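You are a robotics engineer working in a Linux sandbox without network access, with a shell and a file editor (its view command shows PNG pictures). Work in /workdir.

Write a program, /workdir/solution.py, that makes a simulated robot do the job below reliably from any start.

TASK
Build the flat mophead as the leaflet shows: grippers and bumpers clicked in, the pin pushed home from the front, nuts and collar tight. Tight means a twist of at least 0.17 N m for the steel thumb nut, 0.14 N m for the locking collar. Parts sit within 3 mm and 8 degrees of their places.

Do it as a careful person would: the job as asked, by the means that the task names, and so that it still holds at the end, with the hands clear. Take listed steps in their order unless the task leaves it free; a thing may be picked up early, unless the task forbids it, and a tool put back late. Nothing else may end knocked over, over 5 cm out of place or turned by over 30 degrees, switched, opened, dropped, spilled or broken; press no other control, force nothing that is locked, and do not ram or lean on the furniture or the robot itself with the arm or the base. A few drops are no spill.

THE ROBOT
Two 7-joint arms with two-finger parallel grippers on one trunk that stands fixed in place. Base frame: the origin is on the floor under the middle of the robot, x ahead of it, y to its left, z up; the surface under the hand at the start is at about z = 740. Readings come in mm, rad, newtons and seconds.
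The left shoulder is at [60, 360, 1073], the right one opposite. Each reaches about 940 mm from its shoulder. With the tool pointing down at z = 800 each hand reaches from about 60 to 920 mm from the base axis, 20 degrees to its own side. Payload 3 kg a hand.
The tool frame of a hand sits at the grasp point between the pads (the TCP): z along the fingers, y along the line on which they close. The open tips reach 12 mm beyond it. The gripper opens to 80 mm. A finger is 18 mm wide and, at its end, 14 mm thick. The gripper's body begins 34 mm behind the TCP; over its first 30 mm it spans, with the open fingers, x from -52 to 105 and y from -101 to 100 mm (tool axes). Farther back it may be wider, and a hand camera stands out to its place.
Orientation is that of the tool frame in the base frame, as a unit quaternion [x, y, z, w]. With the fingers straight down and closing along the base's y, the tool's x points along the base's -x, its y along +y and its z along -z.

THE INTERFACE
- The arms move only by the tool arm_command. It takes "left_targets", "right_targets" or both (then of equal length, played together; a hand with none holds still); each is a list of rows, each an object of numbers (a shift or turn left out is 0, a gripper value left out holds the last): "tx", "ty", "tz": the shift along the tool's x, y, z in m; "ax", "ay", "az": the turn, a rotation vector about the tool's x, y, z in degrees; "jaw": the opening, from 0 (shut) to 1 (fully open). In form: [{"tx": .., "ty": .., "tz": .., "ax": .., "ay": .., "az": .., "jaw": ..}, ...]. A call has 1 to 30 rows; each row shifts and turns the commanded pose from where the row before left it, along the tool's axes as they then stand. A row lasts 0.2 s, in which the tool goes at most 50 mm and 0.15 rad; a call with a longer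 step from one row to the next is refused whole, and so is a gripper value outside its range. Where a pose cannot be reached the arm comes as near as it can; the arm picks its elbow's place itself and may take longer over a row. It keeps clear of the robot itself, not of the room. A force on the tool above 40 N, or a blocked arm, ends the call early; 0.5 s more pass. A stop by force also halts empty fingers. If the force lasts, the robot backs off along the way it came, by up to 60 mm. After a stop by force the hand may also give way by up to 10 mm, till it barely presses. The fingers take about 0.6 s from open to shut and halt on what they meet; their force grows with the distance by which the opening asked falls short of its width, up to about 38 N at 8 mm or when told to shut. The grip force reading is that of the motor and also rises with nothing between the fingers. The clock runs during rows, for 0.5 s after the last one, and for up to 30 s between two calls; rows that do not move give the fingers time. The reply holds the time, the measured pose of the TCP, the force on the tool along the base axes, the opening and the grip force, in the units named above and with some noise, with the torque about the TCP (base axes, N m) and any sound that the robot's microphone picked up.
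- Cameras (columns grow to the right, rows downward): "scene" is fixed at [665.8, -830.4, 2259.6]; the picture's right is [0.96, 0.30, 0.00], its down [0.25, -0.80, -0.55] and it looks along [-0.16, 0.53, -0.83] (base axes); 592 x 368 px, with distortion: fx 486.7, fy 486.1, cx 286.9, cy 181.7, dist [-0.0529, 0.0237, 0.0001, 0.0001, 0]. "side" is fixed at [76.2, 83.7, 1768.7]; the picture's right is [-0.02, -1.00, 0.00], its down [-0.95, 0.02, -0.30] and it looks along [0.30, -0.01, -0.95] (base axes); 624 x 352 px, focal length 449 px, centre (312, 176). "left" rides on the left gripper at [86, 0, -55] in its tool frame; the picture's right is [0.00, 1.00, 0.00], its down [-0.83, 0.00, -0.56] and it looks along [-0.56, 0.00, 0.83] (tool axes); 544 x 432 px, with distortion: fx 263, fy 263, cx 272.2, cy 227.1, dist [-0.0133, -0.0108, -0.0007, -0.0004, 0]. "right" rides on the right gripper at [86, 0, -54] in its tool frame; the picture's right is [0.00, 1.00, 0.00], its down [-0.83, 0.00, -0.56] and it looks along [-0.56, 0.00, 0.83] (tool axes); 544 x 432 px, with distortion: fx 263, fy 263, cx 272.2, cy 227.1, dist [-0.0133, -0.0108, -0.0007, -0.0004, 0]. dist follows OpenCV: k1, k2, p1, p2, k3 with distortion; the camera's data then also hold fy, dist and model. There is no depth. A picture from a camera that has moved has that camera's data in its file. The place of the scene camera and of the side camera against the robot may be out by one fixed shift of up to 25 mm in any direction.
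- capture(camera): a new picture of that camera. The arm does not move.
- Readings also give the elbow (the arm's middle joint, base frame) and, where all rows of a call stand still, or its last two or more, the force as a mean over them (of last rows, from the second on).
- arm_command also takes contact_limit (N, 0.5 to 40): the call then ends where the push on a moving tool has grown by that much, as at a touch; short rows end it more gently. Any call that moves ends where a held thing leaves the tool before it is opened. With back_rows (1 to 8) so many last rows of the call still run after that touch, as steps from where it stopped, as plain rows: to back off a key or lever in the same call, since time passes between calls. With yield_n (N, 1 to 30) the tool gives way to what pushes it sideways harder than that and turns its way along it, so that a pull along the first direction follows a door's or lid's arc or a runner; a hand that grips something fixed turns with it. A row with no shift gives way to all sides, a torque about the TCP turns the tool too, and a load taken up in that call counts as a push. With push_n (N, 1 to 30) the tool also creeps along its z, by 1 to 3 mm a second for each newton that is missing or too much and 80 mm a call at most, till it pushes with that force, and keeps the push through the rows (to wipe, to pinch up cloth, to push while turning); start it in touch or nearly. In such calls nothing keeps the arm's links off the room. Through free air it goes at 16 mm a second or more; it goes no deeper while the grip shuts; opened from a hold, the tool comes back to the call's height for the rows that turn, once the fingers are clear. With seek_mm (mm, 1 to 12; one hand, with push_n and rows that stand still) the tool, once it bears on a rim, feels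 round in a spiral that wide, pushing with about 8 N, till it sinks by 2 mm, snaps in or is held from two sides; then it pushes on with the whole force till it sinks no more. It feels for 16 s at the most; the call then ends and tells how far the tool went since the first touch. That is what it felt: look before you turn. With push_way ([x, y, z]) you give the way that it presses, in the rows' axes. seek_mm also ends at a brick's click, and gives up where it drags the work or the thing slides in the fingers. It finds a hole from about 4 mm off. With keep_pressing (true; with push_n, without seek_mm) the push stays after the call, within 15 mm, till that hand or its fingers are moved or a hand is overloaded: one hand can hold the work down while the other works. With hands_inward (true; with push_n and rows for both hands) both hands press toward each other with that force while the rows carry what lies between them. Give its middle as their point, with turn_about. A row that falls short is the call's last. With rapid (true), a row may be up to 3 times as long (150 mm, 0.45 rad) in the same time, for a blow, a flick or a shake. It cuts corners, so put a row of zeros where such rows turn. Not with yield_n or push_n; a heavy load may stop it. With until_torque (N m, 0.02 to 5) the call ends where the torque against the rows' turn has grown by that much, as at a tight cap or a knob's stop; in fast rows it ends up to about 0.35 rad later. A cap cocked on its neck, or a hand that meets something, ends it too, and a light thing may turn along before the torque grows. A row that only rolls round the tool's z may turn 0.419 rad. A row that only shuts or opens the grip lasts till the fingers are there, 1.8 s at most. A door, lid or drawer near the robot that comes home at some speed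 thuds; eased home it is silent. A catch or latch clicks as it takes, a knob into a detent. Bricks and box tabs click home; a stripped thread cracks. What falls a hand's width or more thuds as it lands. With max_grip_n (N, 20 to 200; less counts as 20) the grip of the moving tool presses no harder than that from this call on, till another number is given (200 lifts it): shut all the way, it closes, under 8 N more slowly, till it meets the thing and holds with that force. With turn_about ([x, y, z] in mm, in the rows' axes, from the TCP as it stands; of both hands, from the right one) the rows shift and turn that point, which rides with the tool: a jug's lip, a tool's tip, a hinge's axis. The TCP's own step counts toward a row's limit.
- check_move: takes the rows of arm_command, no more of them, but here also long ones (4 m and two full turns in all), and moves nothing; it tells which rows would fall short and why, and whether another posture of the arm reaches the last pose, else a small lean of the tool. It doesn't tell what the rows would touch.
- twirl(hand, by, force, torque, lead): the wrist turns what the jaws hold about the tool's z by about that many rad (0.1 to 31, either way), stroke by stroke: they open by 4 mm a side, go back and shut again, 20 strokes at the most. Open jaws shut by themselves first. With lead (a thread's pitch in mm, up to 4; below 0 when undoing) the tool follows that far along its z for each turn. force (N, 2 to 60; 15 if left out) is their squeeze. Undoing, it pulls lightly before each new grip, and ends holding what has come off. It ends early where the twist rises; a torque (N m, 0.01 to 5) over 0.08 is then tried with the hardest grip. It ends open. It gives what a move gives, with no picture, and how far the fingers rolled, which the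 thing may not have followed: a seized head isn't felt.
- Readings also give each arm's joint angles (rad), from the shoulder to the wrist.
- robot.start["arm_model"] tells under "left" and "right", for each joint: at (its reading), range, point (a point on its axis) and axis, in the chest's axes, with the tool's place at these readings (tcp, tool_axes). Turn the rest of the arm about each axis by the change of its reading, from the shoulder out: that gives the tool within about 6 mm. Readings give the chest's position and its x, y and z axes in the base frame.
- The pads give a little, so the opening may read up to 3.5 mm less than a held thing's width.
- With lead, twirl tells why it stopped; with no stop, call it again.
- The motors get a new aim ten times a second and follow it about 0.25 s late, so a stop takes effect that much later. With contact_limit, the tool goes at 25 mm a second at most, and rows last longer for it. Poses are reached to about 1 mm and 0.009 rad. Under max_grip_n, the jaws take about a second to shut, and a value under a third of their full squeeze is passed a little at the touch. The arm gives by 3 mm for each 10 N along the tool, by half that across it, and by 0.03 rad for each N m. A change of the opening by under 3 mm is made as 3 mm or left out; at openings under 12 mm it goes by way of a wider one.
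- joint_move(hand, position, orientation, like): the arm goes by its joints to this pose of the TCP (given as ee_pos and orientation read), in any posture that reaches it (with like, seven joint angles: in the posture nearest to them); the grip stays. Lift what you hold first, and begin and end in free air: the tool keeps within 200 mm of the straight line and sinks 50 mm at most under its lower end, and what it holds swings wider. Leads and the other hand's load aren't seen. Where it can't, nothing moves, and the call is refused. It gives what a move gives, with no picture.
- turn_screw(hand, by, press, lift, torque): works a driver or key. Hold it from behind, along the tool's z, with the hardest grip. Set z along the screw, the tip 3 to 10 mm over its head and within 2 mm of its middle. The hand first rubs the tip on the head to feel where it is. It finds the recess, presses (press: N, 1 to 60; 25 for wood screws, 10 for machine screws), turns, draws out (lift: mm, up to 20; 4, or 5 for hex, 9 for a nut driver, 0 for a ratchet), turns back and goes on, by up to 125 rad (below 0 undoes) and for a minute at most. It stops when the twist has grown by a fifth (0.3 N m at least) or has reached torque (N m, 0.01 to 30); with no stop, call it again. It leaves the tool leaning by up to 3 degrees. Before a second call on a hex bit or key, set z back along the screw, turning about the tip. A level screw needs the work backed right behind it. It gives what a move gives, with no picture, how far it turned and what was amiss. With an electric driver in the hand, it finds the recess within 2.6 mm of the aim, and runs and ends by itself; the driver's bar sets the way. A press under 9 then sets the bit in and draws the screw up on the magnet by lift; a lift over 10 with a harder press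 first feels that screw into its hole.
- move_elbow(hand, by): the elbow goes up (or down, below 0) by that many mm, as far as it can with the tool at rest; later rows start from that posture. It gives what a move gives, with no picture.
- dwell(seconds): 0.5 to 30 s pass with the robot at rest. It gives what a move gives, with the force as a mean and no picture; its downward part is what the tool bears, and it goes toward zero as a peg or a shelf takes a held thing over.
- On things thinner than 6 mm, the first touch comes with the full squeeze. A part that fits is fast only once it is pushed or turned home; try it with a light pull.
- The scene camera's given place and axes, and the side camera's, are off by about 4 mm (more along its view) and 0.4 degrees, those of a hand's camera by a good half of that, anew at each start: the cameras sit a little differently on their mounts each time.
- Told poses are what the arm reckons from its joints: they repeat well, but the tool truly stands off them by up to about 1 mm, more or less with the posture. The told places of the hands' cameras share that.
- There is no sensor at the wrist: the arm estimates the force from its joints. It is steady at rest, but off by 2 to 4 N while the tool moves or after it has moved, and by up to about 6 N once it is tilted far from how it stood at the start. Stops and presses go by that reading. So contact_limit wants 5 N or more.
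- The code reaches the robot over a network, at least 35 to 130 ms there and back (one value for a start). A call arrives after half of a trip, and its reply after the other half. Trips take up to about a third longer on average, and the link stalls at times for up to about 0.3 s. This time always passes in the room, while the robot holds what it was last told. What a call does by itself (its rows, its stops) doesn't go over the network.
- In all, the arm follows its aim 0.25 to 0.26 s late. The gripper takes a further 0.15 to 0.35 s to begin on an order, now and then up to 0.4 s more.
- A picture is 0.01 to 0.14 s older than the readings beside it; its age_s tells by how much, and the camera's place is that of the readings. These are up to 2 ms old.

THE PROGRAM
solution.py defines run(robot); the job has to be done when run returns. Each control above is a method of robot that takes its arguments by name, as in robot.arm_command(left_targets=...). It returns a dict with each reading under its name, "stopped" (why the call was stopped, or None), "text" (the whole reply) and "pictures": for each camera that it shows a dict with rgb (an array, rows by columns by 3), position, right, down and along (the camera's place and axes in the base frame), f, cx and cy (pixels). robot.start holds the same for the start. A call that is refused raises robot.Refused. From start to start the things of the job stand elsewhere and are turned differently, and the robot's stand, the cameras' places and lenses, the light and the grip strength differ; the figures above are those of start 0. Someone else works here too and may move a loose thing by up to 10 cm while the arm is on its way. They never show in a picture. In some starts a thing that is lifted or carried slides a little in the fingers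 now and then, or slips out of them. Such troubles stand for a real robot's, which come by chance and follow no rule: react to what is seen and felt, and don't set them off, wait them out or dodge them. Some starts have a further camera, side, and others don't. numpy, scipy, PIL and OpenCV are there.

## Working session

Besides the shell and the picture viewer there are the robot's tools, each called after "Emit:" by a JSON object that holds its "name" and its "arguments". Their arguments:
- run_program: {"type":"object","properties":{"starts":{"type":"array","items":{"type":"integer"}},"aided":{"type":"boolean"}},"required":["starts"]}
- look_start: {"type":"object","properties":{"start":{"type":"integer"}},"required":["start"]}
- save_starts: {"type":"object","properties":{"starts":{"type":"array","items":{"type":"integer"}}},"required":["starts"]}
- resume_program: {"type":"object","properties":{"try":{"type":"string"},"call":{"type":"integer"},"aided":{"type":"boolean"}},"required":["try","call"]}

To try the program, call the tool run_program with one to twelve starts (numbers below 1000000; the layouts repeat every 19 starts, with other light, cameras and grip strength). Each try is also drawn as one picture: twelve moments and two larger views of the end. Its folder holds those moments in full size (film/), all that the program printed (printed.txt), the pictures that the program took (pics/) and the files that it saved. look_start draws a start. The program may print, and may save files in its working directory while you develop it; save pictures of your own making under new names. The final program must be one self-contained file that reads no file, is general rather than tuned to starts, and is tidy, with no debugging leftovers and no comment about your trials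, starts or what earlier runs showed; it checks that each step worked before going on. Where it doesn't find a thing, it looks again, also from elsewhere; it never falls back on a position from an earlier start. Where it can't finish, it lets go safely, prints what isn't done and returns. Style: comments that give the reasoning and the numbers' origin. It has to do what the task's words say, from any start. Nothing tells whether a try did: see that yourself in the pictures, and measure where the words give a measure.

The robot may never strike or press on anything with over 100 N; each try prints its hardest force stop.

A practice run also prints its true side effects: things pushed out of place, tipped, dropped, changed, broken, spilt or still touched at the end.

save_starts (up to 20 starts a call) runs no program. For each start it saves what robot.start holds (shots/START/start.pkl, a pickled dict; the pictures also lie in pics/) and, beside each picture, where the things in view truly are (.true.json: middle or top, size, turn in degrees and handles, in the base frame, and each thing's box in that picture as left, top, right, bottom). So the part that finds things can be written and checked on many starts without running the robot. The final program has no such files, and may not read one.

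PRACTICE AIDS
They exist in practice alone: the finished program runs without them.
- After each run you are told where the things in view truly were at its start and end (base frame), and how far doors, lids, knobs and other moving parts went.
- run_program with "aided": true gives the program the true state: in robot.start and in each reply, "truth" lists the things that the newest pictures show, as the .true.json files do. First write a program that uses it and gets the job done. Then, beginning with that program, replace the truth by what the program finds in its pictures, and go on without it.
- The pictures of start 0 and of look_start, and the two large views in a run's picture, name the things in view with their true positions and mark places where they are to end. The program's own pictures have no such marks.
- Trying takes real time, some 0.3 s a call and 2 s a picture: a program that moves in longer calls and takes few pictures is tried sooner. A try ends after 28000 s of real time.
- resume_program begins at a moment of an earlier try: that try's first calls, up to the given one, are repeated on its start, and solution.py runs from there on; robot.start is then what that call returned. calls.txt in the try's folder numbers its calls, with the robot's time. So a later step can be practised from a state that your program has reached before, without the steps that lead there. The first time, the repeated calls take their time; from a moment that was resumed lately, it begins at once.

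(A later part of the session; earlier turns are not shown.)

```bash
cd /workdir; cat src/f_plan.py
```

```text
# ---------------------------------------------------------------------------------------------
# Planning: which hand takes a part, how, and by which way it gets there
# ---------------------------------------------------------------------------------------------

# start: the part's pose, as the grip counts it. grip: the tool in the part's axes. width: the part's,
# between the jaws. seat: on the frame, or None if the part is only laid elsewhere. place: where it goes.
# flipped: if it is taken with the forearm rolled over.
Plan = namedtuple('Plan', 'cost thing arm start grip width seat place flipped', defaults=[False])
PIN_TILT = -40      # with the camera up, hand and camera clear the socket while the pin goes in
PIN_STANDOFF = 90   # so far in front of its seat, the pin's tip is well clear of the socket
PIN_REST = Pose((0, 0, 7.0), rot('y', 6))
PIN_HOLD = PIN_REST.inv @ downward((-16.5, 0, 16), 180, PIN_TILT)    # the tips stay behind the head's underside


def grip_of(thing, hold, tilt):
    """The tool's pose in a part's axes. A tilted hand turns about the middle of its hold, 6 mm past
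    the TCP, and rises by as much as the corner of its tips would sink."""
    (yaw, x, y, _), angle = hold, np.radians(abs(tilt))
    height = PARTS[thing.kind].height - 6 + 9 * np.sin(angle) - 6.4 * (1 - np.cos(angle))
    grip = downward((x, y, height), yaw, tilt) @ Pose((0, 0, -6))
    # The pin is taken by the middle of its head, however it dips.
    return thing.pose.inv @ level(*thing.pose((-8, 0, 0)), thing.pose.yaw) @ grip if thing.kind == 'pin' else grip


def at_rest(kind, spot, yaw):
    return level(*spot, TABLE, yaw) @ (PIN_REST if kind == 'pin' else Pose())


def copies(kind, pose):
    """The poses in which a part looks just the same."""
    step = 15 if kind in ROUND else 360 if kind in ('clamp', 'pin') else 180
    return [pose @ level(0, 0, 0, yaw) for yaw in range(0, 360, step)]


def cheapest(options):
    best = min(options, key=lambda option: option[0], default=(np.inf,))
    return best if np.isfinite(best[0]) else None


class Planner:
    def __init__(self, bench, arms):
        self.bench, self.arms = bench, arms

    def cost(self, arm, tool, width, skip=(), lifts=(0, 50, 115), flipped=False):
        """How awkward it is to come down to this pose of the tool: inf if it can't be done."""
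        boxes = hand(width)
        if arm.side * tool.p[1] < -210 or min(tool(box.corners)[:, 2].min() for box in boxes[6:]) < TABLE + 8:
            return np.inf
        rooms = np.minimum.reduce([self.bench.rooms(tool.raised(lift), boxes, skip) for lift in (0, 25, 50)])
        if rooms.min() < -2:
            return np.inf
        # Tight places count most, and a reach across to the other side a little.
        return (self.strain(arm, [tool.raised(lift) for lift in lifts[::-1]], flipped)
                + (np.maximum(12 - rooms, 0) ** 2).sum() / 8 + max(-arm.side * tool.p[1], 0) / 50)

    def strain(self, arm, tools, flipped=False):
        """How awkward it is for the arm to take the tool straight through these poses."""
        joints, leeway = None, np.inf
        for tool in tools:
            joints = arm.solve(tool, joints, flipped)
            if joints is None or self.bench.arm_room(arm, joints) < 5:
                return np.inf
            leeway = min(leeway, arm.leeway(joints))
        # Joints near their ends count, a twisted wrist, and an elbow that swings out, as it does when the wrist is straight.
        return 40 * max(0.3 - leeway, 0) + abs(joints[6] - arm.limits[6].mean()) / 2 + 15 * abs(joints[2])

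    def pickings(self, thing, arms, holds, tilts):
        """The ways to take a part, the plainest first: each with its price, the hand, the grip and the width."""
        ways = [(abs(tilt) + 0.5 * norm(hold[1:3]) + 4 * (hold[3] != holds[0][3]), arm, grip_of(thing, hold, tilt), hold[3])
                for tilt in tilts for hold in holds for arm in arms]
        return sorted(ways, key=lambda way: way[0])

    def transfer(self, thing, goals, holds, tilts=(0, -12, 12, -22, 22), arms=None):
        """The best way for one hand to take a part to one of the goals, each a seat (or None) and a pose."""
        # The pin's rest is made for the fingers to pass beside the pin.
        skip = [thing] + self.bench.clutter_at(thing.pose.p) * (thing.kind == 'pin')
        best = None
        for price, arm, grip, width in self.pickings(thing, arms or self.arms, holds, tilts):
            if best and best.cost < price + 3:
                break
            pick = cheapest((self.cost(arm, pose @ grip, width + 12, skip), pose) for pose in copies(thing.kind, thing.pose))
            put = pick and cheapest((self.cost(arm, pose @ grip, width + 10, [thing], (0, 60, 90)), seat, pose)
                                    for seat, goal in goals for pose in copies(thing.kind, goal))
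            if put and not (best and best.cost < price + pick[0] + put[0]):
                best = Plan(price + pick[0] + put[0], thing, arm, pick[1], grip, width, *put[1:])
        return best

    def mounting(self, thing):
        if thing.kind == 'pin':
            return self.pinning(thing)
        # A part is pushed home, so it is held near its middle.
        return self.transfer(thing, [(seat, self.bench.frame.pose @ seat) for seat in self.bench.open_seats(thing.kind)],
                             [hold for hold in PARTS[thing.kind].holds if norm(hold[1:3]) < 20])

    def pinning(self, thing):
        """The pin lies too low to be taken at the slant at which it goes in, unless there is room
        round it. So it is first laid at a free spot; this plans for that, by a hand that can go on."""
        def regrip(arm, place, laying=None):
            hold = place @ PIN_HOLD
            laying = laying or downward(hold.p, hold.yaw)
            return (self.cost(arm, hold, 24, [thing]) + self.strain(arm, [laying.raised(60), laying, hold])
                    + norm(place.p - thing.pose.p) / 100)

        spots = self.bench.free_spots(thing.pose.p, 48, [thing])[:180:3]
        places = [at_rest('pin', spot, yaw) for spot in spots for yaw in (180, 135, 225)]
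        plans = []
        for arm in self.arms:
            home, ahead = (self.bench.frame.pose @ PIN_SEAT @ Pose((-gap, 0, 0)) @ PIN_HOLD for gap in (0, PIN_STANDOFF))
            cost = self.cost(arm, ahead, 14, [thing], (0, 50), True)
            if np.isfinite(cost) and arm.solve(home, flipped=True) is not None:
                for place in sorted(places, key=functools.partial(regrip, arm))[:5]:
                    plan = self.transfer(thing, [(None, place)], PARTS['pin'].holds[:1], (0, -12, 12, -22, -35), [arm])
                    if plan:
                        plans.append(plan._replace(cost=plan.cost + cost + regrip(arm, place, place @ plan.grip), seat=PIN_SEAT))
        return cheapest(plans)

    def handy_places(self, thing, arms, away=None):
        """Free places where a part is easy to take again, the nearest first, and far from the point away."""
        kind = thing.kind
        yaws = (180,) if kind == 'pin' else (0, 90, 180, 270) if kind == 'clamp' else (0,) if kind in ROUND else (0, 90)
        spots = [spot for spot in self.bench.free_spots(thing.pose.p, 62, [thing]) if away is None or norm(spot - away[:2]) > 160]
        for spot, yaw in itertools.product(spots[:240:3], yaws):
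            place = at_rest(kind, spot, yaw)
            grip = grip_of(Thing(kind, place), PARTS[kind].holds[0], 0)
            if any(self.cost(arm, pose @ grip, 45, [thing]) < 4 for pose in copies(kind, place)[::3] for arm in arms):
                yield place

    def relay(self, thing, away=None):
        goals = [(None, place) for place in itertools.islice(self.handy_places(thing, self.arms, away), 8)]
        return self.transfer(thing, goals, PARTS[thing.kind].holds, (0, -12, 12, -22, 22, -35))

    def righting(self, thing):
        """A way to stand up a part that lies on its side. The hand comes at a slant, from the part's
        top end, and ends at the opposite slant."""
        axis = thing.pose.R[:, 2]
        middle, heading = thing.pose((0, 0, 58)), np.degrees(np.arctan2(axis[1], axis[0]))
        width, plans = PARTS[thing.kind].holds[0][3], []
        places = {arm: list(itertools.islice(self.handy_places(thing, [arm], self.bench.frame.pose.p), 6)) for arm in self.arms}
        # What shows beside it is its own shadow, or a low part on which it rests.
        skip = [thing] + self.bench.clutter_at(middle)
        for arm, tilt, flipped in itertools.product(self.arms, (-25, -35, -42, -48), (False, True)):
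            grasp = downward(middle, heading, tilt) @ Pose((0, 0, -2))
            grip, cost = thing.pose.inv @ grasp, self.cost(arm, grasp, width + 12, skip, flipped=flipped) - tilt / 4 + 5 * flipped
            turned = (place @ level(0, 0, 0, yaw) for place in places[arm] for yaw in range(0, 360, 30))
            put = np.isfinite(cost) and cheapest((self.cost(arm, place @ grip, width + 10, [thing]), place) for place in turned)
            plans += [Plan(cost + put[0], thing, arm, thing.pose, grip, width, None, put[1], flipped)] if put else []
        return cheapest(plans)

    def next_move(self, kind, moved):
        """The handiest part of a kind and its seat, or else a move that brings that nearer.
        What was moved before is not moved again."""
        things = [thing for thing in self.bench.loose if thing.kind == kind and not thing.tipped]
        # A part that lies on its side may rest on the one that is wanted, or hide it.
        tipped = [other for other in self.bench.loose if other.tipped
                  and (not things or any(np.linalg.norm(other.cloud - thing.pose.p, axis=1).min() < 35 for thing in things))]
        plan = next(filter(None, map(self.righting, sorted(tipped, key=lambda other: other.kind != kind))), None)
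        if plan or not things:
            return plan
        plan = cheapest(filter(None, map(self.mounting, things)))
        if plan and plan.cost < 45:
            return plan
        thing = plan.thing if plan else things[0]
        relay = None if thing in moved else self.relay(thing)
        if plan or relay:
            return relay if not plan or relay and relay.cost + 25 < plan.cost else plan
        others = [other for other in self.bench.loose if other is not thing and other not in moved and not other.tipped]
        others = [other for other in others if norm(other.pose.p - thing.pose.p) < (130 if other.kind == 'socket' else 90)]
        return next(filter(None, (self.relay(other, thing.pose.p) for other in others)), None)

    def freeing_pin(self):
        """A move for the pin, if it lies where the built-up frame will bar the hand from it."""
        pins = [thing for thing in self.bench.loose if thing.kind == 'pin']
        later = copy.copy(self.bench)
        later.loose = pins
        later.set_built([(kind, seat) for kind in list(PARTS)[:-2] for seat in PARTS[kind].seats])
        later.frame.pad = 15    # the frame is loose, and the work on it may shift it by a centimetre
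        return None if not pins or Planner(later, self.arms).relay(pins[0]) else self.relay(pins[0])

    def putting_down(self, arm):
        """The nearest free place for what a hand holds."""
        kind, spots = arm.load.kind, self.bench.free_spots(arm.pose.p, 50)
        for spot in spots[::3]:
            places = (at_rest(kind, spot, yaw) for yaw in range(0, 360, 30))
            best = cheapest((self.cost(arm, place.raised(6) @ arm.inhand.inv, arm.width + 10), place) for place in places)
            if best:
                return best[1]
        raise Trouble(f'there is no free place for the {PARTS[kind].name}')

    def pressing(self, kind, seat):
        """The hand, and its pose with the low edge of the shut tips on a part that clicks in."""
        place, best = self.bench.frame.pose @ seat, None
        for tilt in (0, -12, 12, -22, 22):
            tips = (downward(place((0, 0, CLICKED[kind])), place.yaw + yaw, tilt) for yaw in range(0, 360, 15))
            tools = [tip @ Pose((-9 * np.sign(tilt), 0, -TIPS)) for tip in tips]
            options = [(self.cost(arm, tool, 0, [self.bench.frame], (0, 50)) + abs(tilt), arm, tool)
                       for arm in self.arms for tool in tools]
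            best = cheapest(options + [best] * bool(best))
            if best and best[0] < abs(tilt) + 12:
                break
        return best

    def screwing(self, kind, tcp):
        """The hand, the yaw at which its strokes begin, and their length."""
        yaws, width, options = np.arange(-180, 180, 20), PARTS[kind].holds[0][3] + 12, []
        for arm in self.arms:
            # The part in the jaws is the frame's own, so the frame is left out.
            costs = np.array([self.cost(arm, downward(tcp, yaw), width, [self.bench.frame], (0, 50)) for yaw in yaws])
            for first, steps in itertools.product(range(len(yaws)), (8, 6, 4, 2)):
                options.append((costs[first - np.arange(steps + 1)].max() + 3 * (8 - steps), arm, yaws[first], 20 * steps))
        return cheapest(options)

    def clear_way(self, arm, first, last):
        """If hand, load and wrist stay clear while the joints go evenly from one posture to the other."""
        boxes = hand(arm.width)
        if arm.load:
            points = (arm.inhand @ arm.load.pose.inv)(arm.load.cloud)
            boxes.append(Box(*zip(points.min(0), points.max(0))))
        # The socket topples at a touch, and the joints don't keep in step exactly, so it gets a wide berth.
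        tall = np.vstack([np.empty((0, 3))] + [thing.cloud[thing.cloud[:, 2] > TABLE + 60]
                                               for thing in self.bench.things if thing.kind != 'leaflet'])
        corners, rooms = np.vstack([box.corners for box in boxes]), []
        for share in np.linspace(0, 1, int(np.abs(last - first).max() / 0.04) + 3):
            joints = first + share * (last - first)
            tool = arm.forward(joints)[0]
            if any((box.distance(tool.inv(tall)) < 40).any() for box in boxes):
                return False
            rooms.append(min(self.bench.rooms(tool, boxes).min(), self.bench.arm_room(arm, joints) + 10,
                             tool(corners)[:, 2].min() - TABLE - 10))
        # The ends may lie nearer to a wall or to the leaflet than the way between them should.
        return min(rooms) > max(8, min(20, rooms[0] - 3, rooms[-1] - 3))

    def routes(self, arm, goal, flipped=False):
        """The clear ways, the lowest first: the pose to rise to, and the pose and posture to go to,
        over the goal. What slips from a low hand does not fall far."""
        rises = sorted({max(arm.pose.p[2], TABLE + height) for height in (0, 65, 95, 130, 170, 230, 290)})
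        falls = sorted({max(goal.p[2], TABLE + height) for height in (0, 95, 130, 170, 230, 290)})
        firsts = {z: arm.solve(arm.pose.at_height(z), arm.joints) if z > arm.pose.p[2] else arm.joints for z in rises}
        lasts = {z: arm.solve(goal.at_height(z), flipped=flipped) for z in falls}
        start = arm.pose
        for rise, fall in sorted(itertools.product(rises, falls), key=lambda pair: 2 * pair[0] + pair[1]):
            if firsts[rise] is not None and lasts[fall] is not None and self.clear_way(arm, firsts[rise], lasts[fall]):
                yield start.at_height(rise), goal.at_height(fall), lasts[fall]
```

```bash
cd /workdir; sed -n 1,270p src/g_job.py
```

```text
# ---------------------------------------------------------------------------------------------
# The job
# ---------------------------------------------------------------------------------------------

# The fork and the socket sit with play, so what goes onto them is aimed at them, not at the frame.
BASES = {'socket': ('fork', FORK_SEAT, (3, 3, 1, 1, 0.3, 1)), 'pin': ('fork', FORK_SEAT, (2, 2, 1, 0.3, 0.3, 1)),
         'collar': ('socket', SOCKET_SEAT, (3, 3, 1, 1, 1, 1))}
TRIES = 6       # for each step


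class Job:
    def __init__(self, robot):
        self.link = Link(robot)
        self.arms = [Arm(self.link, name) for name in ('left', 'right')]
        self.bench = Bench()
        self.planner = Planner(self.bench, self.arms)
        self.surveys = 0
        self.pin_is_free = False

    # Getting about and looking round

    def other(self, arm):
        return self.arms[arm is self.arms[0]]

    def try_routes(self, arm, goal, flipped=False):
        for start, end, joints in itertools.islice(self.planner.routes(arm, goal, flipped), 8):
            arm.go(start)
            if arm.posture(end, joints):
                # A load may have swivelled on the way, and hang lower.
                arm.go(goal, contact_limit=12)
                return True
        return False

    def travel(self, arm, goal, flipped=False):
        if not self.try_routes(arm, goal, flipped):
            self.park(arm)
            if not self.try_routes(arm, goal, flipped):
                raise Trouble(f'there is no clear way for the {arm.name} hand')

    def park(self, arm):
        if norm(arm.pose.to(arm.parked)) > 5 and not self.try_routes(arm, arm.parked):
            # With no way known to be clear, the one that begins high is the safest.
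            arm.line(arm.pose.at_height(max(arm.pose.p[2], TABLE + 220)))
            arm.swing(arm.parked)

    def survey(self, leniency=0.0):
        """Each hand looks down from four places over its half of the table; every other time, from others."""
        shift = np.array([-30, -45]) * (self.surveys % 2)
        self.surveys += 1
        views = []
        for arm in self.arms:
            self.park(arm)
        for arm in self.arms:
            arm.jaw(80)
            own = []
            for x, y in np.array([(440, 370), (440, 125), (670, 125), (670, 370)]) + shift:
                arm.swing(Pose((x, y * arm.side, arm.parked.p[2]), arm.parked.R))
                own.append(arm.look())
            arm.swing(arm.parked)
            if arm.tint is None:
                arm.calibrate(own)
            views += own
        self.bench.survey(views, leniency)

    def refit(self, thing, views):
        """Places a loose part more exactly. From afar, the socket's turn and the clamp's ends are in doubt."""
        kind, yaws = thing.kind, {'socket': range(0, 180, 30), 'clamp': (0, 180)}.get(thing.kind, (0,))
        fits = [fit_widely(views, thing.shape, thing.pose @ level(0, 0, 0, yaw), slack_at_rest(kind, thing.pose, 4, 8),
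                           self.bench.hiding(thing)) for yaw in yaws]
        best = max(fits, key=lambda fit: fit.share + 0.03 * (fit is fits[0]))
        if best.share < 0.42:
            raise Trouble(f'the {PARTS[kind].name} is not where it was')
        thing.move(best.pose if kind == 'pin' or thing.tipped else best.pose.at_height(thing.pose.p[2]))

    def refit_frame(self, view, others):
        """The frame is loose, and work on it shifts it by a few mm."""
        frame = self.bench.frame

        def fit_from(*shift):
            return fit_shape([view], frame.shape, frame.pose @ level(*shift), (3, 3, 1.5, 0.3, 0.3, 1), others, (8, 5, 3, 2))

        fit = fit_from(0, 0, 0)
        if fit.count < 40:
            return      # too little of it is in view to tell anything
        if fit.share < 0.6:
            fit = best_fit(fit_from(*shift) for shift in mesh((-8, 0, 8), (-8, 0, 8), [0], (-2.5, 0, 2.5)))
        if fit.share < 0.5:
            raise Trouble('the frame is not where it was')
        frame.move(level(*fit.pose.p[:2], TABLE, fit.pose.yaw))

    # Taking and leaving

    def take(self, planning):
        """Plans, looks from high up and from near by, plans anew if the part lies otherwise, and takes it."""
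        def is_near(pose, planned):
            return norm(planned.to(pose)[:3]) < 8 and norm(planned.to(pose)[3:]) < 12

        for _ in range(4):
            plan = planning()
            if plan is None:
                raise Trouble('the part was not found, or no hand can get at it')
            arm, thing = plan.arm, plan.thing
            thing.move(plan.start)
            self.park(self.other(arm))
            self.travel(arm, (plan.start @ plan.grip).raised(115), plan.flipped)
            arm.jaw(plan.width + 12)
            high = arm.look()
            self.bench.check_unmoved(high)
            self.refit(thing, [high])
            if is_near(thing.pose, plan.start):
                arm.go((thing.pose @ plan.grip).raised(45), rest=1)
                self.refit(thing, [arm.look()])
            if is_near(thing.pose, plan.start):
                break
        else:
            raise Trouble(f'the {PARTS[thing.kind].name} looks different each time')
        grasp = thing.pose @ plan.grip
        arm.go(grasp.raised(30), stride=8)
        if arm.feel(grasp, 8, 4):
            if arm.pose.p[2] > grasp.p[2] + 4:
                raise Trouble(f'something is in the way at the {PARTS[thing.kind].name}')
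            arm.go(arm.pose.raised(1))
        self.grip(arm, thing, plan.width)
        return plan

    def grip(self, arm, thing, width):
        """Shuts the jaws, measures the part's pose in them while the table still fixes its height, and lifts it."""
        arm.jaw(0)
        if abs(arm.width - width) > 2.5:
            raise Trouble(f'the jaws shut on {arm.width} mm, not on the {PARTS[thing.kind].name}')
        view = arm.look()
        arm.load, arm.inhand, arm.held_width = thing, self.measure_grip(view, thing), arm.width
        self.bench.loose.remove(thing)
        arm.sighted = self.sight_load(arm, view, arm.inhand)
        arm.go(arm.pose.raised(26), stride=15)      # clear of the socket's stand
        if abs(arm.width - arm.held_width) > 3:
            self.set_down(arm)
            raise Trouble(f'the {PARTS[thing.kind].name} slides down in the fingers')

    def measure_grip(self, view, thing):
        """The pose in the tool's axes of a part that has been gripped, and thereby drawn to the jaws' middle."""
        pose, slack = thing.pose, slack_at_rest(thing.kind, thing.pose, 2, 3)
        if thing.kind == 'pin':
            # The highlight along its shaft passes for an edge, so the fit is held to the jaws' line.
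            pose, slack = Pose(pose.p, rot('z', wrap(view.tool.yaw - pose.yaw, 180)) @ pose.R), (2, 0.1, 1.5, 0, 4, 0.7)
        pose = pose.moved(-view.tool.inv(pose.p)[1] * view.tool.R[:, 1])
        return view.tool.inv @ fit_widely([view], thing.shape, pose, slack, self.bench.hiding(thing)).pose

    def sight_load(self, arm, view, inhand):
        """The held part's pose in the tool as one picture gives it. It can slide along the pads and
        swivel between them."""
        shape = [Placed(solid, inhand, True) for solid in arm.load.shape]
        fit = fit_widely([view], shape, view.tool, (3, 0.15, 3, 0.5, 5, 0.5))
        return Fit(view.tool.inv @ fit.pose @ inhand, fit.share, fit.edges)

    def follow_load(self, arm, view):
        """Checks that the part is still held. One picture misjudges depth, so only a plain shift of
        the outline from where it was first seen counts as a slide."""
        name = PARTS[arm.load.kind].name
        if abs(arm.width - arm.held_width) > 3:
            raise Trouble(f'the {name} has slipped from the fingers')
        now = self.sight_load(arm, view, arm.sighted.pose)
        slide = now.pose @ arm.sighted.pose.inv
        slid = any(np.abs(e.misses(view.tool @ slide) - e.misses(view.tool)).max() > 2.5 for e in now.edges)
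        # A like background takes away up to 40 % of the edges; a new pose has to be better proven.
        if now.share < (0.75 if slid else 0.5) * arm.sighted.share:
            raise Trouble(f'the {name} has shifted far in the fingers')
        if slid:
            arm.inhand, arm.sighted = slide @ arm.inhand, now
        return [(arm.load.shape, view.tool @ arm.inhand)]

    def let_go(self, arm, gap=10):
        thing, pose = arm.load, arm.pose @ arm.inhand
        arm.load = None
        arm.jaw(arm.width + gap)
        return thing, pose

    def set_down(self, arm):
        """Puts the load down by feel, however it sits in the jaws."""
        arm.feel(arm.pose.at_height(TABLE), 6, 2.5)
        self.let_go(arm)

    def lay(self, arm, place, gap=10):
        """Sets the load on the table and opens the jaws."""
        self.travel(arm, (place @ arm.inhand.inv).raised(60))
        self.follow_load(arm, arm.look())
        goal = place @ arm.inhand.inv
        arm.feel(goal.raised(5), 8, 4) or arm.feel(goal.raised(-4))
        if arm.pose.p[2] > goal.p[2] + 7:
            self.bench.fixed.append(clutter(place.p[:2] + mesh((-20, 20), (-20, 20))))
            raise Trouble('the free spot is taken')
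        thing, pose = self.let_go(arm, gap)
        thing.move(at_rest(thing.kind, pose.p[:2], place.yaw))
        self.bench.loose.append(thing)
        return thing

    def move_aside(self, plan):
        tipped = plan.thing.tipped
        self.lay(plan.arm, plan.place)
        plan.arm.withdraw()
        if tipped:
            self.survey()

    # Putting together

    def aim(self, arm, seat, turn=Pose()):
        """Looks, and tells where the tool must be for its load to sit in the seat."""
        view, kind = arm.look(), arm.load.kind
        held = self.follow_load(arm, view)
        self.refit_frame(view, held)
        place = self.bench.frame.pose @ seat
        if kind == 'pin' and not self.bench.socket_stands([view], held):
            raise Trouble('the socket does not stand in the fork')
        if kind in BASES:
            seen = self.seat_by_base(view, kind, seat, held)
            place = level(*seen.p[:2], seen.p[2] if kind == 'pin' else place.p[2], seen.yaw)
        return place @ turn @ arm.inhand.inv

    def seat_by_base(self, view, kind, seat, others=()):
        """Where a seat is, going by the part that carries it."""
        base, base_seat, slack = BASES[kind]
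        fit = self.bench.fit_built([view], base, base_seat, slack, others)
        if fit.share < 0.4:
            raise Trouble(f'the {PARTS[base].name} is not in its place')
        return fit.pose @ base_seat.inv @ seat

    def mount(self, plan):
        """Lowers the held part into its seat, pushes it home and lets go."""
        arm, kind, seat, snaps = plan.arm, plan.thing.kind, plan.seat, self.link.snaps
        part, start = PARTS[kind], seat.raised(THREADS[kind].length if kind in THREADS else 0)
        turn = level(0, 0, 0, plan.place.yaw - (self.bench.frame.pose @ seat).yaw)
        goal = self.bench.frame.pose @ start @ turn @ arm.inhand.inv
        self.travel(arm, goal.raised(part.entry + 45))
        goal = self.aim(arm, start, turn)
        for _ in range(3):
            arm.go(goal.raised(part.entry + 10), rest=1)
            goal = self.aim(arm, start, turn)
            if self.lower(arm, goal, kind):
                break
            arm.feel(arm.pose.at_height(goal.p[2] + part.entry + 10), 10, 4)
        else:
            raise Trouble(f'the {part.name} does not go in')
        self.let_go(arm)
        self.bench.set_built(self.bench.built + [(kind, seat)])
        arm.withdraw()
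        if kind in CLICKED and self.link.snaps > snaps:
            self.bench.fast.append(seat)
        else:
            self.inspect(arm, kind, seat, start @ turn)

    def lower(self, arm, goal, kind):
        """Goes down till the part bears, pushes, and tells if it got home. On a rim it feels round for the way in."""
        part, snaps = PARTS[kind], self.link.snaps

        def home():
            return self.link.snaps > snaps or arm.pose.p[2] - goal.p[2] < 2.5

        arm.go(goal.raised(part.entry + 3), stride=3)
        arm.feel(goal.raised(-4))
        if kind in CLICKED or not home():
            # A part that has only caught on a chamfer goes on; a search would then drag the frame about.
            arm.push(part.push)
        if not home():
            arm.push(8, seek_mm=4)
            if kind in CLICKED:
                arm.push(part.push)
        return home()
```

```bash
cd /workdir; sed -n 271,530p src/g_job.py
```

```text
    def inspect(self, arm, kind, seat, expected):
        """Checks by sight that a part has stayed where it was left."""
        view = arm.look()
        self.refit_frame(view, [])
        fit = self.bench.fit_built([view], kind, seat, (2, 2, 2, 1, 1, 2 * (kind not in ROUND)), offsets=[seat.inv @ expected])
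        if fit.share < 0.3 or norm((self.bench.frame.pose @ expected).to(fit.pose)[:3]) > 5:
            self.bench.strike_off(seat)
            raise Trouble(f'the {PARTS[kind].name} does not sit in its place')

    def press(self, kind, seat):
        """Clicks in, with the shut tips, a part that was not heard to click in the fingers."""
        plan = self.planner.pressing(kind, seat)
        if plan is None:
            raise Trouble(f'no hand has room to press the {PARTS[kind].name}')
        _, arm, top = plan
        snaps = self.link.snaps
        self.park(self.other(arm))
        self.travel(arm, top.raised(45))
        arm.jaw(0)
        for force in (30, 33, 33):
            arm.go(top.raised(9))
            arm.feel(top.raised(-4))
            arm.push(force)
            if self.link.snaps > snaps:
                break
        else:
            print(f'A {PARTS[kind].name} made no click when pressed; it may have been in already.')
        arm.go(top.raised(50))
        self.bench.fast.append(seat)

    def screw(self, kind, seat):
        """Screws a nut or the collar down in strokes, and tightens it."""
        thread, width = THREADS[kind], PARTS[kind].holds[0][3]
        tcp = (self.bench.frame.pose @ seat).raised(thread.height).p
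        plan = self.planner.screwing(kind, tcp)
        if plan is None:
            raise Trouble(f'no hand has room to turn the {PARTS[kind].name}')
        _, arm, yaw, stroke = plan
        self.park(self.other(arm))
        self.travel(arm, downward(tcp, yaw).raised(50))
        arm.jaw(width + 10)
        view = arm.look()
        self.bench.check_unmoved(view)
        self.refit_frame(view, [])
        heights = [level(0, 0, up) for up in np.linspace(0, thread.length, 3)]
        fit = self.bench.fit_built([view], kind, seat, (2, 2, 1, 0, 0, 0), offsets=heights)
        if fit.share < 0.5:
            raise Trouble(f'the {PARTS[kind].name} is not on its thread')
        ready = downward((*fit.pose.p[:2], tcp[2]), yaw)
        arm.go(ready.raised(25))
        if arm.feel(ready, 8, 4) and arm.pose.p[2] > tcp[2] + 3:
            raise Trouble(f'the fingers do not pass round the {PARTS[kind].name}')

        def twist(angle, torque):
            """One stroke at a time, so that the hand stays where it has room. Tells if the torque was met."""
            reply = self.link.call('twirl', hand=arm.name, by=np.radians(angle), torque=torque, lead=thread.pitch)
            arm.go(ready)
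            return 'torque asked' in (reply['stopped'] or '')

        if not any(twist(stroke, thread.tight) for _ in range(int(2 * 360 * thread.length / thread.pitch / stroke))):
            raise Trouble(f'the {PARTS[kind].name} does not get tight')
        # Half as much again for margin, or as much as the pads can give before they slip.
        twist(30, 1.6 * thread.tight)
        arm.withdraw()
        self.inspect(arm, kind, seat, seat)
        self.bench.fast.append(seat)
        if kind == 'collar':
            self.bench.fast.remove(PIN_SEAT)    # twisting the collar works the pin out a little

    def insert_pin(self, plan):
        arm, helper = plan.arm, self.other(plan.arm)
        self.regrip_pin(plan)
        self.travel(arm, self.bench.frame.pose @ PIN_SEAT @ Pose((-PIN_STANDOFF, 0, 0)) @ arm.inhand.inv, flipped=True)
        goal = self.aim(arm, PIN_SEAT)
        way = (self.bench.frame.pose @ PIN_SEAT).R[:, 0]
        try:
            self.hold_frame(helper)
            self.feed_pin(arm, goal, way)
            self.let_go(arm)
            self.bench.set_built(self.bench.built + [('pin', PIN_SEAT)])
            arm.go(arm.pose.moved(-30 * way), rest=1)
            self.push_pin_home(arm, 0)
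        finally:
            helper.line(helper.pose.raised(70))
            self.park(helper)
            arm.line(arm.pose.moved(-20 * way), stride=10)      # so that the hand can rise past the socket

    def regrip_pin(self, plan):
        """Lays the pin at the planned spot, and takes it again at the slant at which it goes in."""
        arm = plan.arm
        # The jaws open by 2 mm a side only, so that the pin can't roll off while the hand tilts.
        pin = self.lay(arm, plan.place, 4)
        arm.go(arm.pose.raised(2), (pin.pose @ PIN_HOLD).raised(3), rest=1)
        self.refit(pin, [arm.look()])
        grasp = at_rest('pin', pin.pose.p[:2], plan.place.yaw) @ PIN_HOLD
        arm.go(grasp.raised(3))
        if arm.feel(grasp.raised(-4), 5, 1):
            arm.go(arm.pose.raised(1.2), rest=1)
        self.grip(arm, pin, plan.width)

    def feed_pin(self, arm, goal, way):
        """Aims, and feeds the held pin through the fork and the socket till it is all but home."""
        def gap():
            return (goal.p - arm.pose.p) @ way

        def is_in(within):
            """A pin that has slid off the cheek also gets ahead, but off the hole's line."""
            return gap() < within and norm(np.cross(goal.p - arm.pose.p, way)) < 5

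        for _ in range(3):
            for ahead in (50, 41):
                arm.go(goal.moved(-ahead * way), rest=1)
                goal = self.aim(arm, PIN_SEAT)
            arm.go(goal.moved(-36 * way), rest=1)
            arm.feel(goal.moved(2 * way), 6)
            if not is_in(28):
                arm.push(12, way, seek_mm=3)
            if is_in(28):
                # It catches as it enters the rear cheek. The held frame stands 14 N.
                arm.feel(goal.moved(4 * way), PARTS['pin'].push, 1)
            if is_in(8):
                return
            arm.line(arm.pose.moved((gap() - 50) * way), stride=3)
        raise Trouble('the pin does not go in')

    def hold_frame(self, arm):
        """Presses the loose frame to the table, on a rear gripper, turned to keep clear of the other hand."""
        frame = self.bench.frame.pose
        top = downward(frame((-arm.side * RING_X, RING_Y, PLATE + CLICKED['gripper'] + TIPS)), frame.yaw + 90 - arm.side * 140)
        arm.jaw(0)
        self.travel(arm, top.raised(70))
        arm.go(top.raised(6))
        arm.feel(top.raised(-4))
        arm.push(30, keep_pressing=True)

    def push_pin_home(self, arm, least):
        """With the hand in front of the pin: pushes it in with the shut tips, so many times at least
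        and till it is seen to be home. A picture places its head to about 1.5 mm."""
        for pushes in range(4):
            view = arm.look()
            self.refit_frame(view, [])
            home, fit = self.seat_by_base(view, 'pin', PIN_SEAT), self.bench.fit_pin([view])
            if fit.share < 0.4:
                raise Trouble('the pin is not in the fork')
            out = -home.to(fit.pose)[0]
            if out < 2.5 and pushes >= least:
                self.bench.fast.append(PIN_SEAT)
                return
            # At this slant the tips' front edge lies 15 mm ahead of the TCP and 3.7 mm under it.
            touch = level(*home.p, home.yaw) @ downward((-PIN_HEAD - 15, 0, 3.7), 180, PIN_TILT)
            way, back = home.R[:, 0], arm.pose
            arm.jaw(0)
            arm.go(touch.moved(-(out + 6) * way), rest=1)
            arm.feel(touch.moved(1.5 * way), 6 + out, 1)
            arm.go(back, rest=1)
            arm.jaw(30)
        raise Trouble('the pin is not home')

    def return_to_pin(self):
        before = self.bench.frame.pose @ PIN_SEAT @ Pose((-35, 0, 0)) @ PIN_HOLD
        best = cheapest((self.planner.cost(arm, before, 30, [self.bench.frame], (0, 50), True), arm) for arm in self.arms)
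        if best is None:
            raise Trouble('no hand gets in front of the pin')
        arm = best[1]
        self.park(self.other(arm))
        arm.jaw(30)
        self.travel(arm, before.moved(before.R[:, 2] * (-30, -30, 0)), flipped=True)
        arm.go(before, rest=1)
        self.push_pin_home(arm, 1)

    # The steps, and what is done when one goes wrong

    def free_pin(self):
        if self.planner.freeing_pin():
            self.move_aside(self.take(self.planner.freeing_pin))
        self.pin_is_free = True

    def fit_part(self, kind):
        """Puts one more part of a kind on the frame, after any moves that it takes to get at it."""
        moved = []
        while len(moved) < 5:
            plan = self.take(lambda: self.planner.next_move(kind, moved))
            if plan.seat is not None:
                return self.insert_pin(plan) if kind == 'pin' else self.mount(plan)
            self.move_aside(plan)
            moved.append(plan.thing)
        raise Trouble(f'no hand can get at the {PARTS[kind].name}')

    def to_do(self):
        """The steps that remain, in the leaflet's order, each with its name."""
        if not self.pin_is_free:
            yield 'making room for the pin', self.free_pin
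        for kind, part in PARTS.items():
            seats = [seat for built, seat in self.bench.built if built == kind]
            names = [f'{part.name} {k + 1}' if len(part.seats) > 1 else f'the {part.name}' for k in range(len(part.seats))]
            for name, seat in zip(names, seats):
                if seat in self.bench.fast:
                    continue
                if kind in CLICKED:
                    yield f'clicking in {name}', functools.partial(self.press, kind, seat)
                elif kind in THREADS:
                    yield f'tightening {name}', functools.partial(self.screw, kind, seat)
                elif kind == 'pin':
                    yield 'pushing the pin home', self.return_to_pin
            for name in names[len(seats):]:
                yield f'fitting {name}', functools.partial(self.fit_part, kind)

    def stand_clear(self, anywhere=False):
        """Lays what is held at a free place, or just where it is, and takes the hands away."""
        for arm in sorted(self.arms, key=lambda arm: arm.pose.p[2]):
            if arm.load and arm.width > 8:
                if not anywhere:
                    arm.feel(arm.pose.at_height(max(arm.pose.p[2], TABLE + 110)), 15, 5)
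                    self.travel(arm, (self.planner.putting_down(arm) @ arm.inhand.inv).raised(60))
                self.set_down(arm)
            arm.load = None
            if arm.pose.p[2] < TABLE + 160:
                arm.jaw(arm.width + 6)
                arm.line(arm.pose.raised(50))
            self.park(arm)

    def work(self):
        """Does step after step. After a trouble it clears the hands, looks round anew and sees what remains."""
        troubles, in_doubt = Counter(), True
        while True:
            name, step = next(self.to_do(), (None, None))
            if step is None or troubles[name] == TRIES:
                return
            try:
                if in_doubt:
                    self.stand_clear(anywhere=troubles[name] > 3)
                    self.survey(0.04 * max(troubles[name] - 1, 0))
                else:
                    step()
                in_doubt = False
            except (Trouble, ValueError) as trouble:    # the latter from a picture with nothing to measure in it
                print(f'Trouble in {name}: {trouble}.')
                troubles[name] += 1
                in_doubt = True


def run(robot):
    job = Job(robot)
    job.work()
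    for anywhere in (False, True):
        try:
            job.stand_clear(anywhere)
            break
        except Trouble as trouble:
            print(f'The hands are not clear: {trouble}.')
    undone = [name for name, _ in job.to_do()]
    print(f"Not done: {', '.join(undone)}." if undone else 'The mophead is built.')
```

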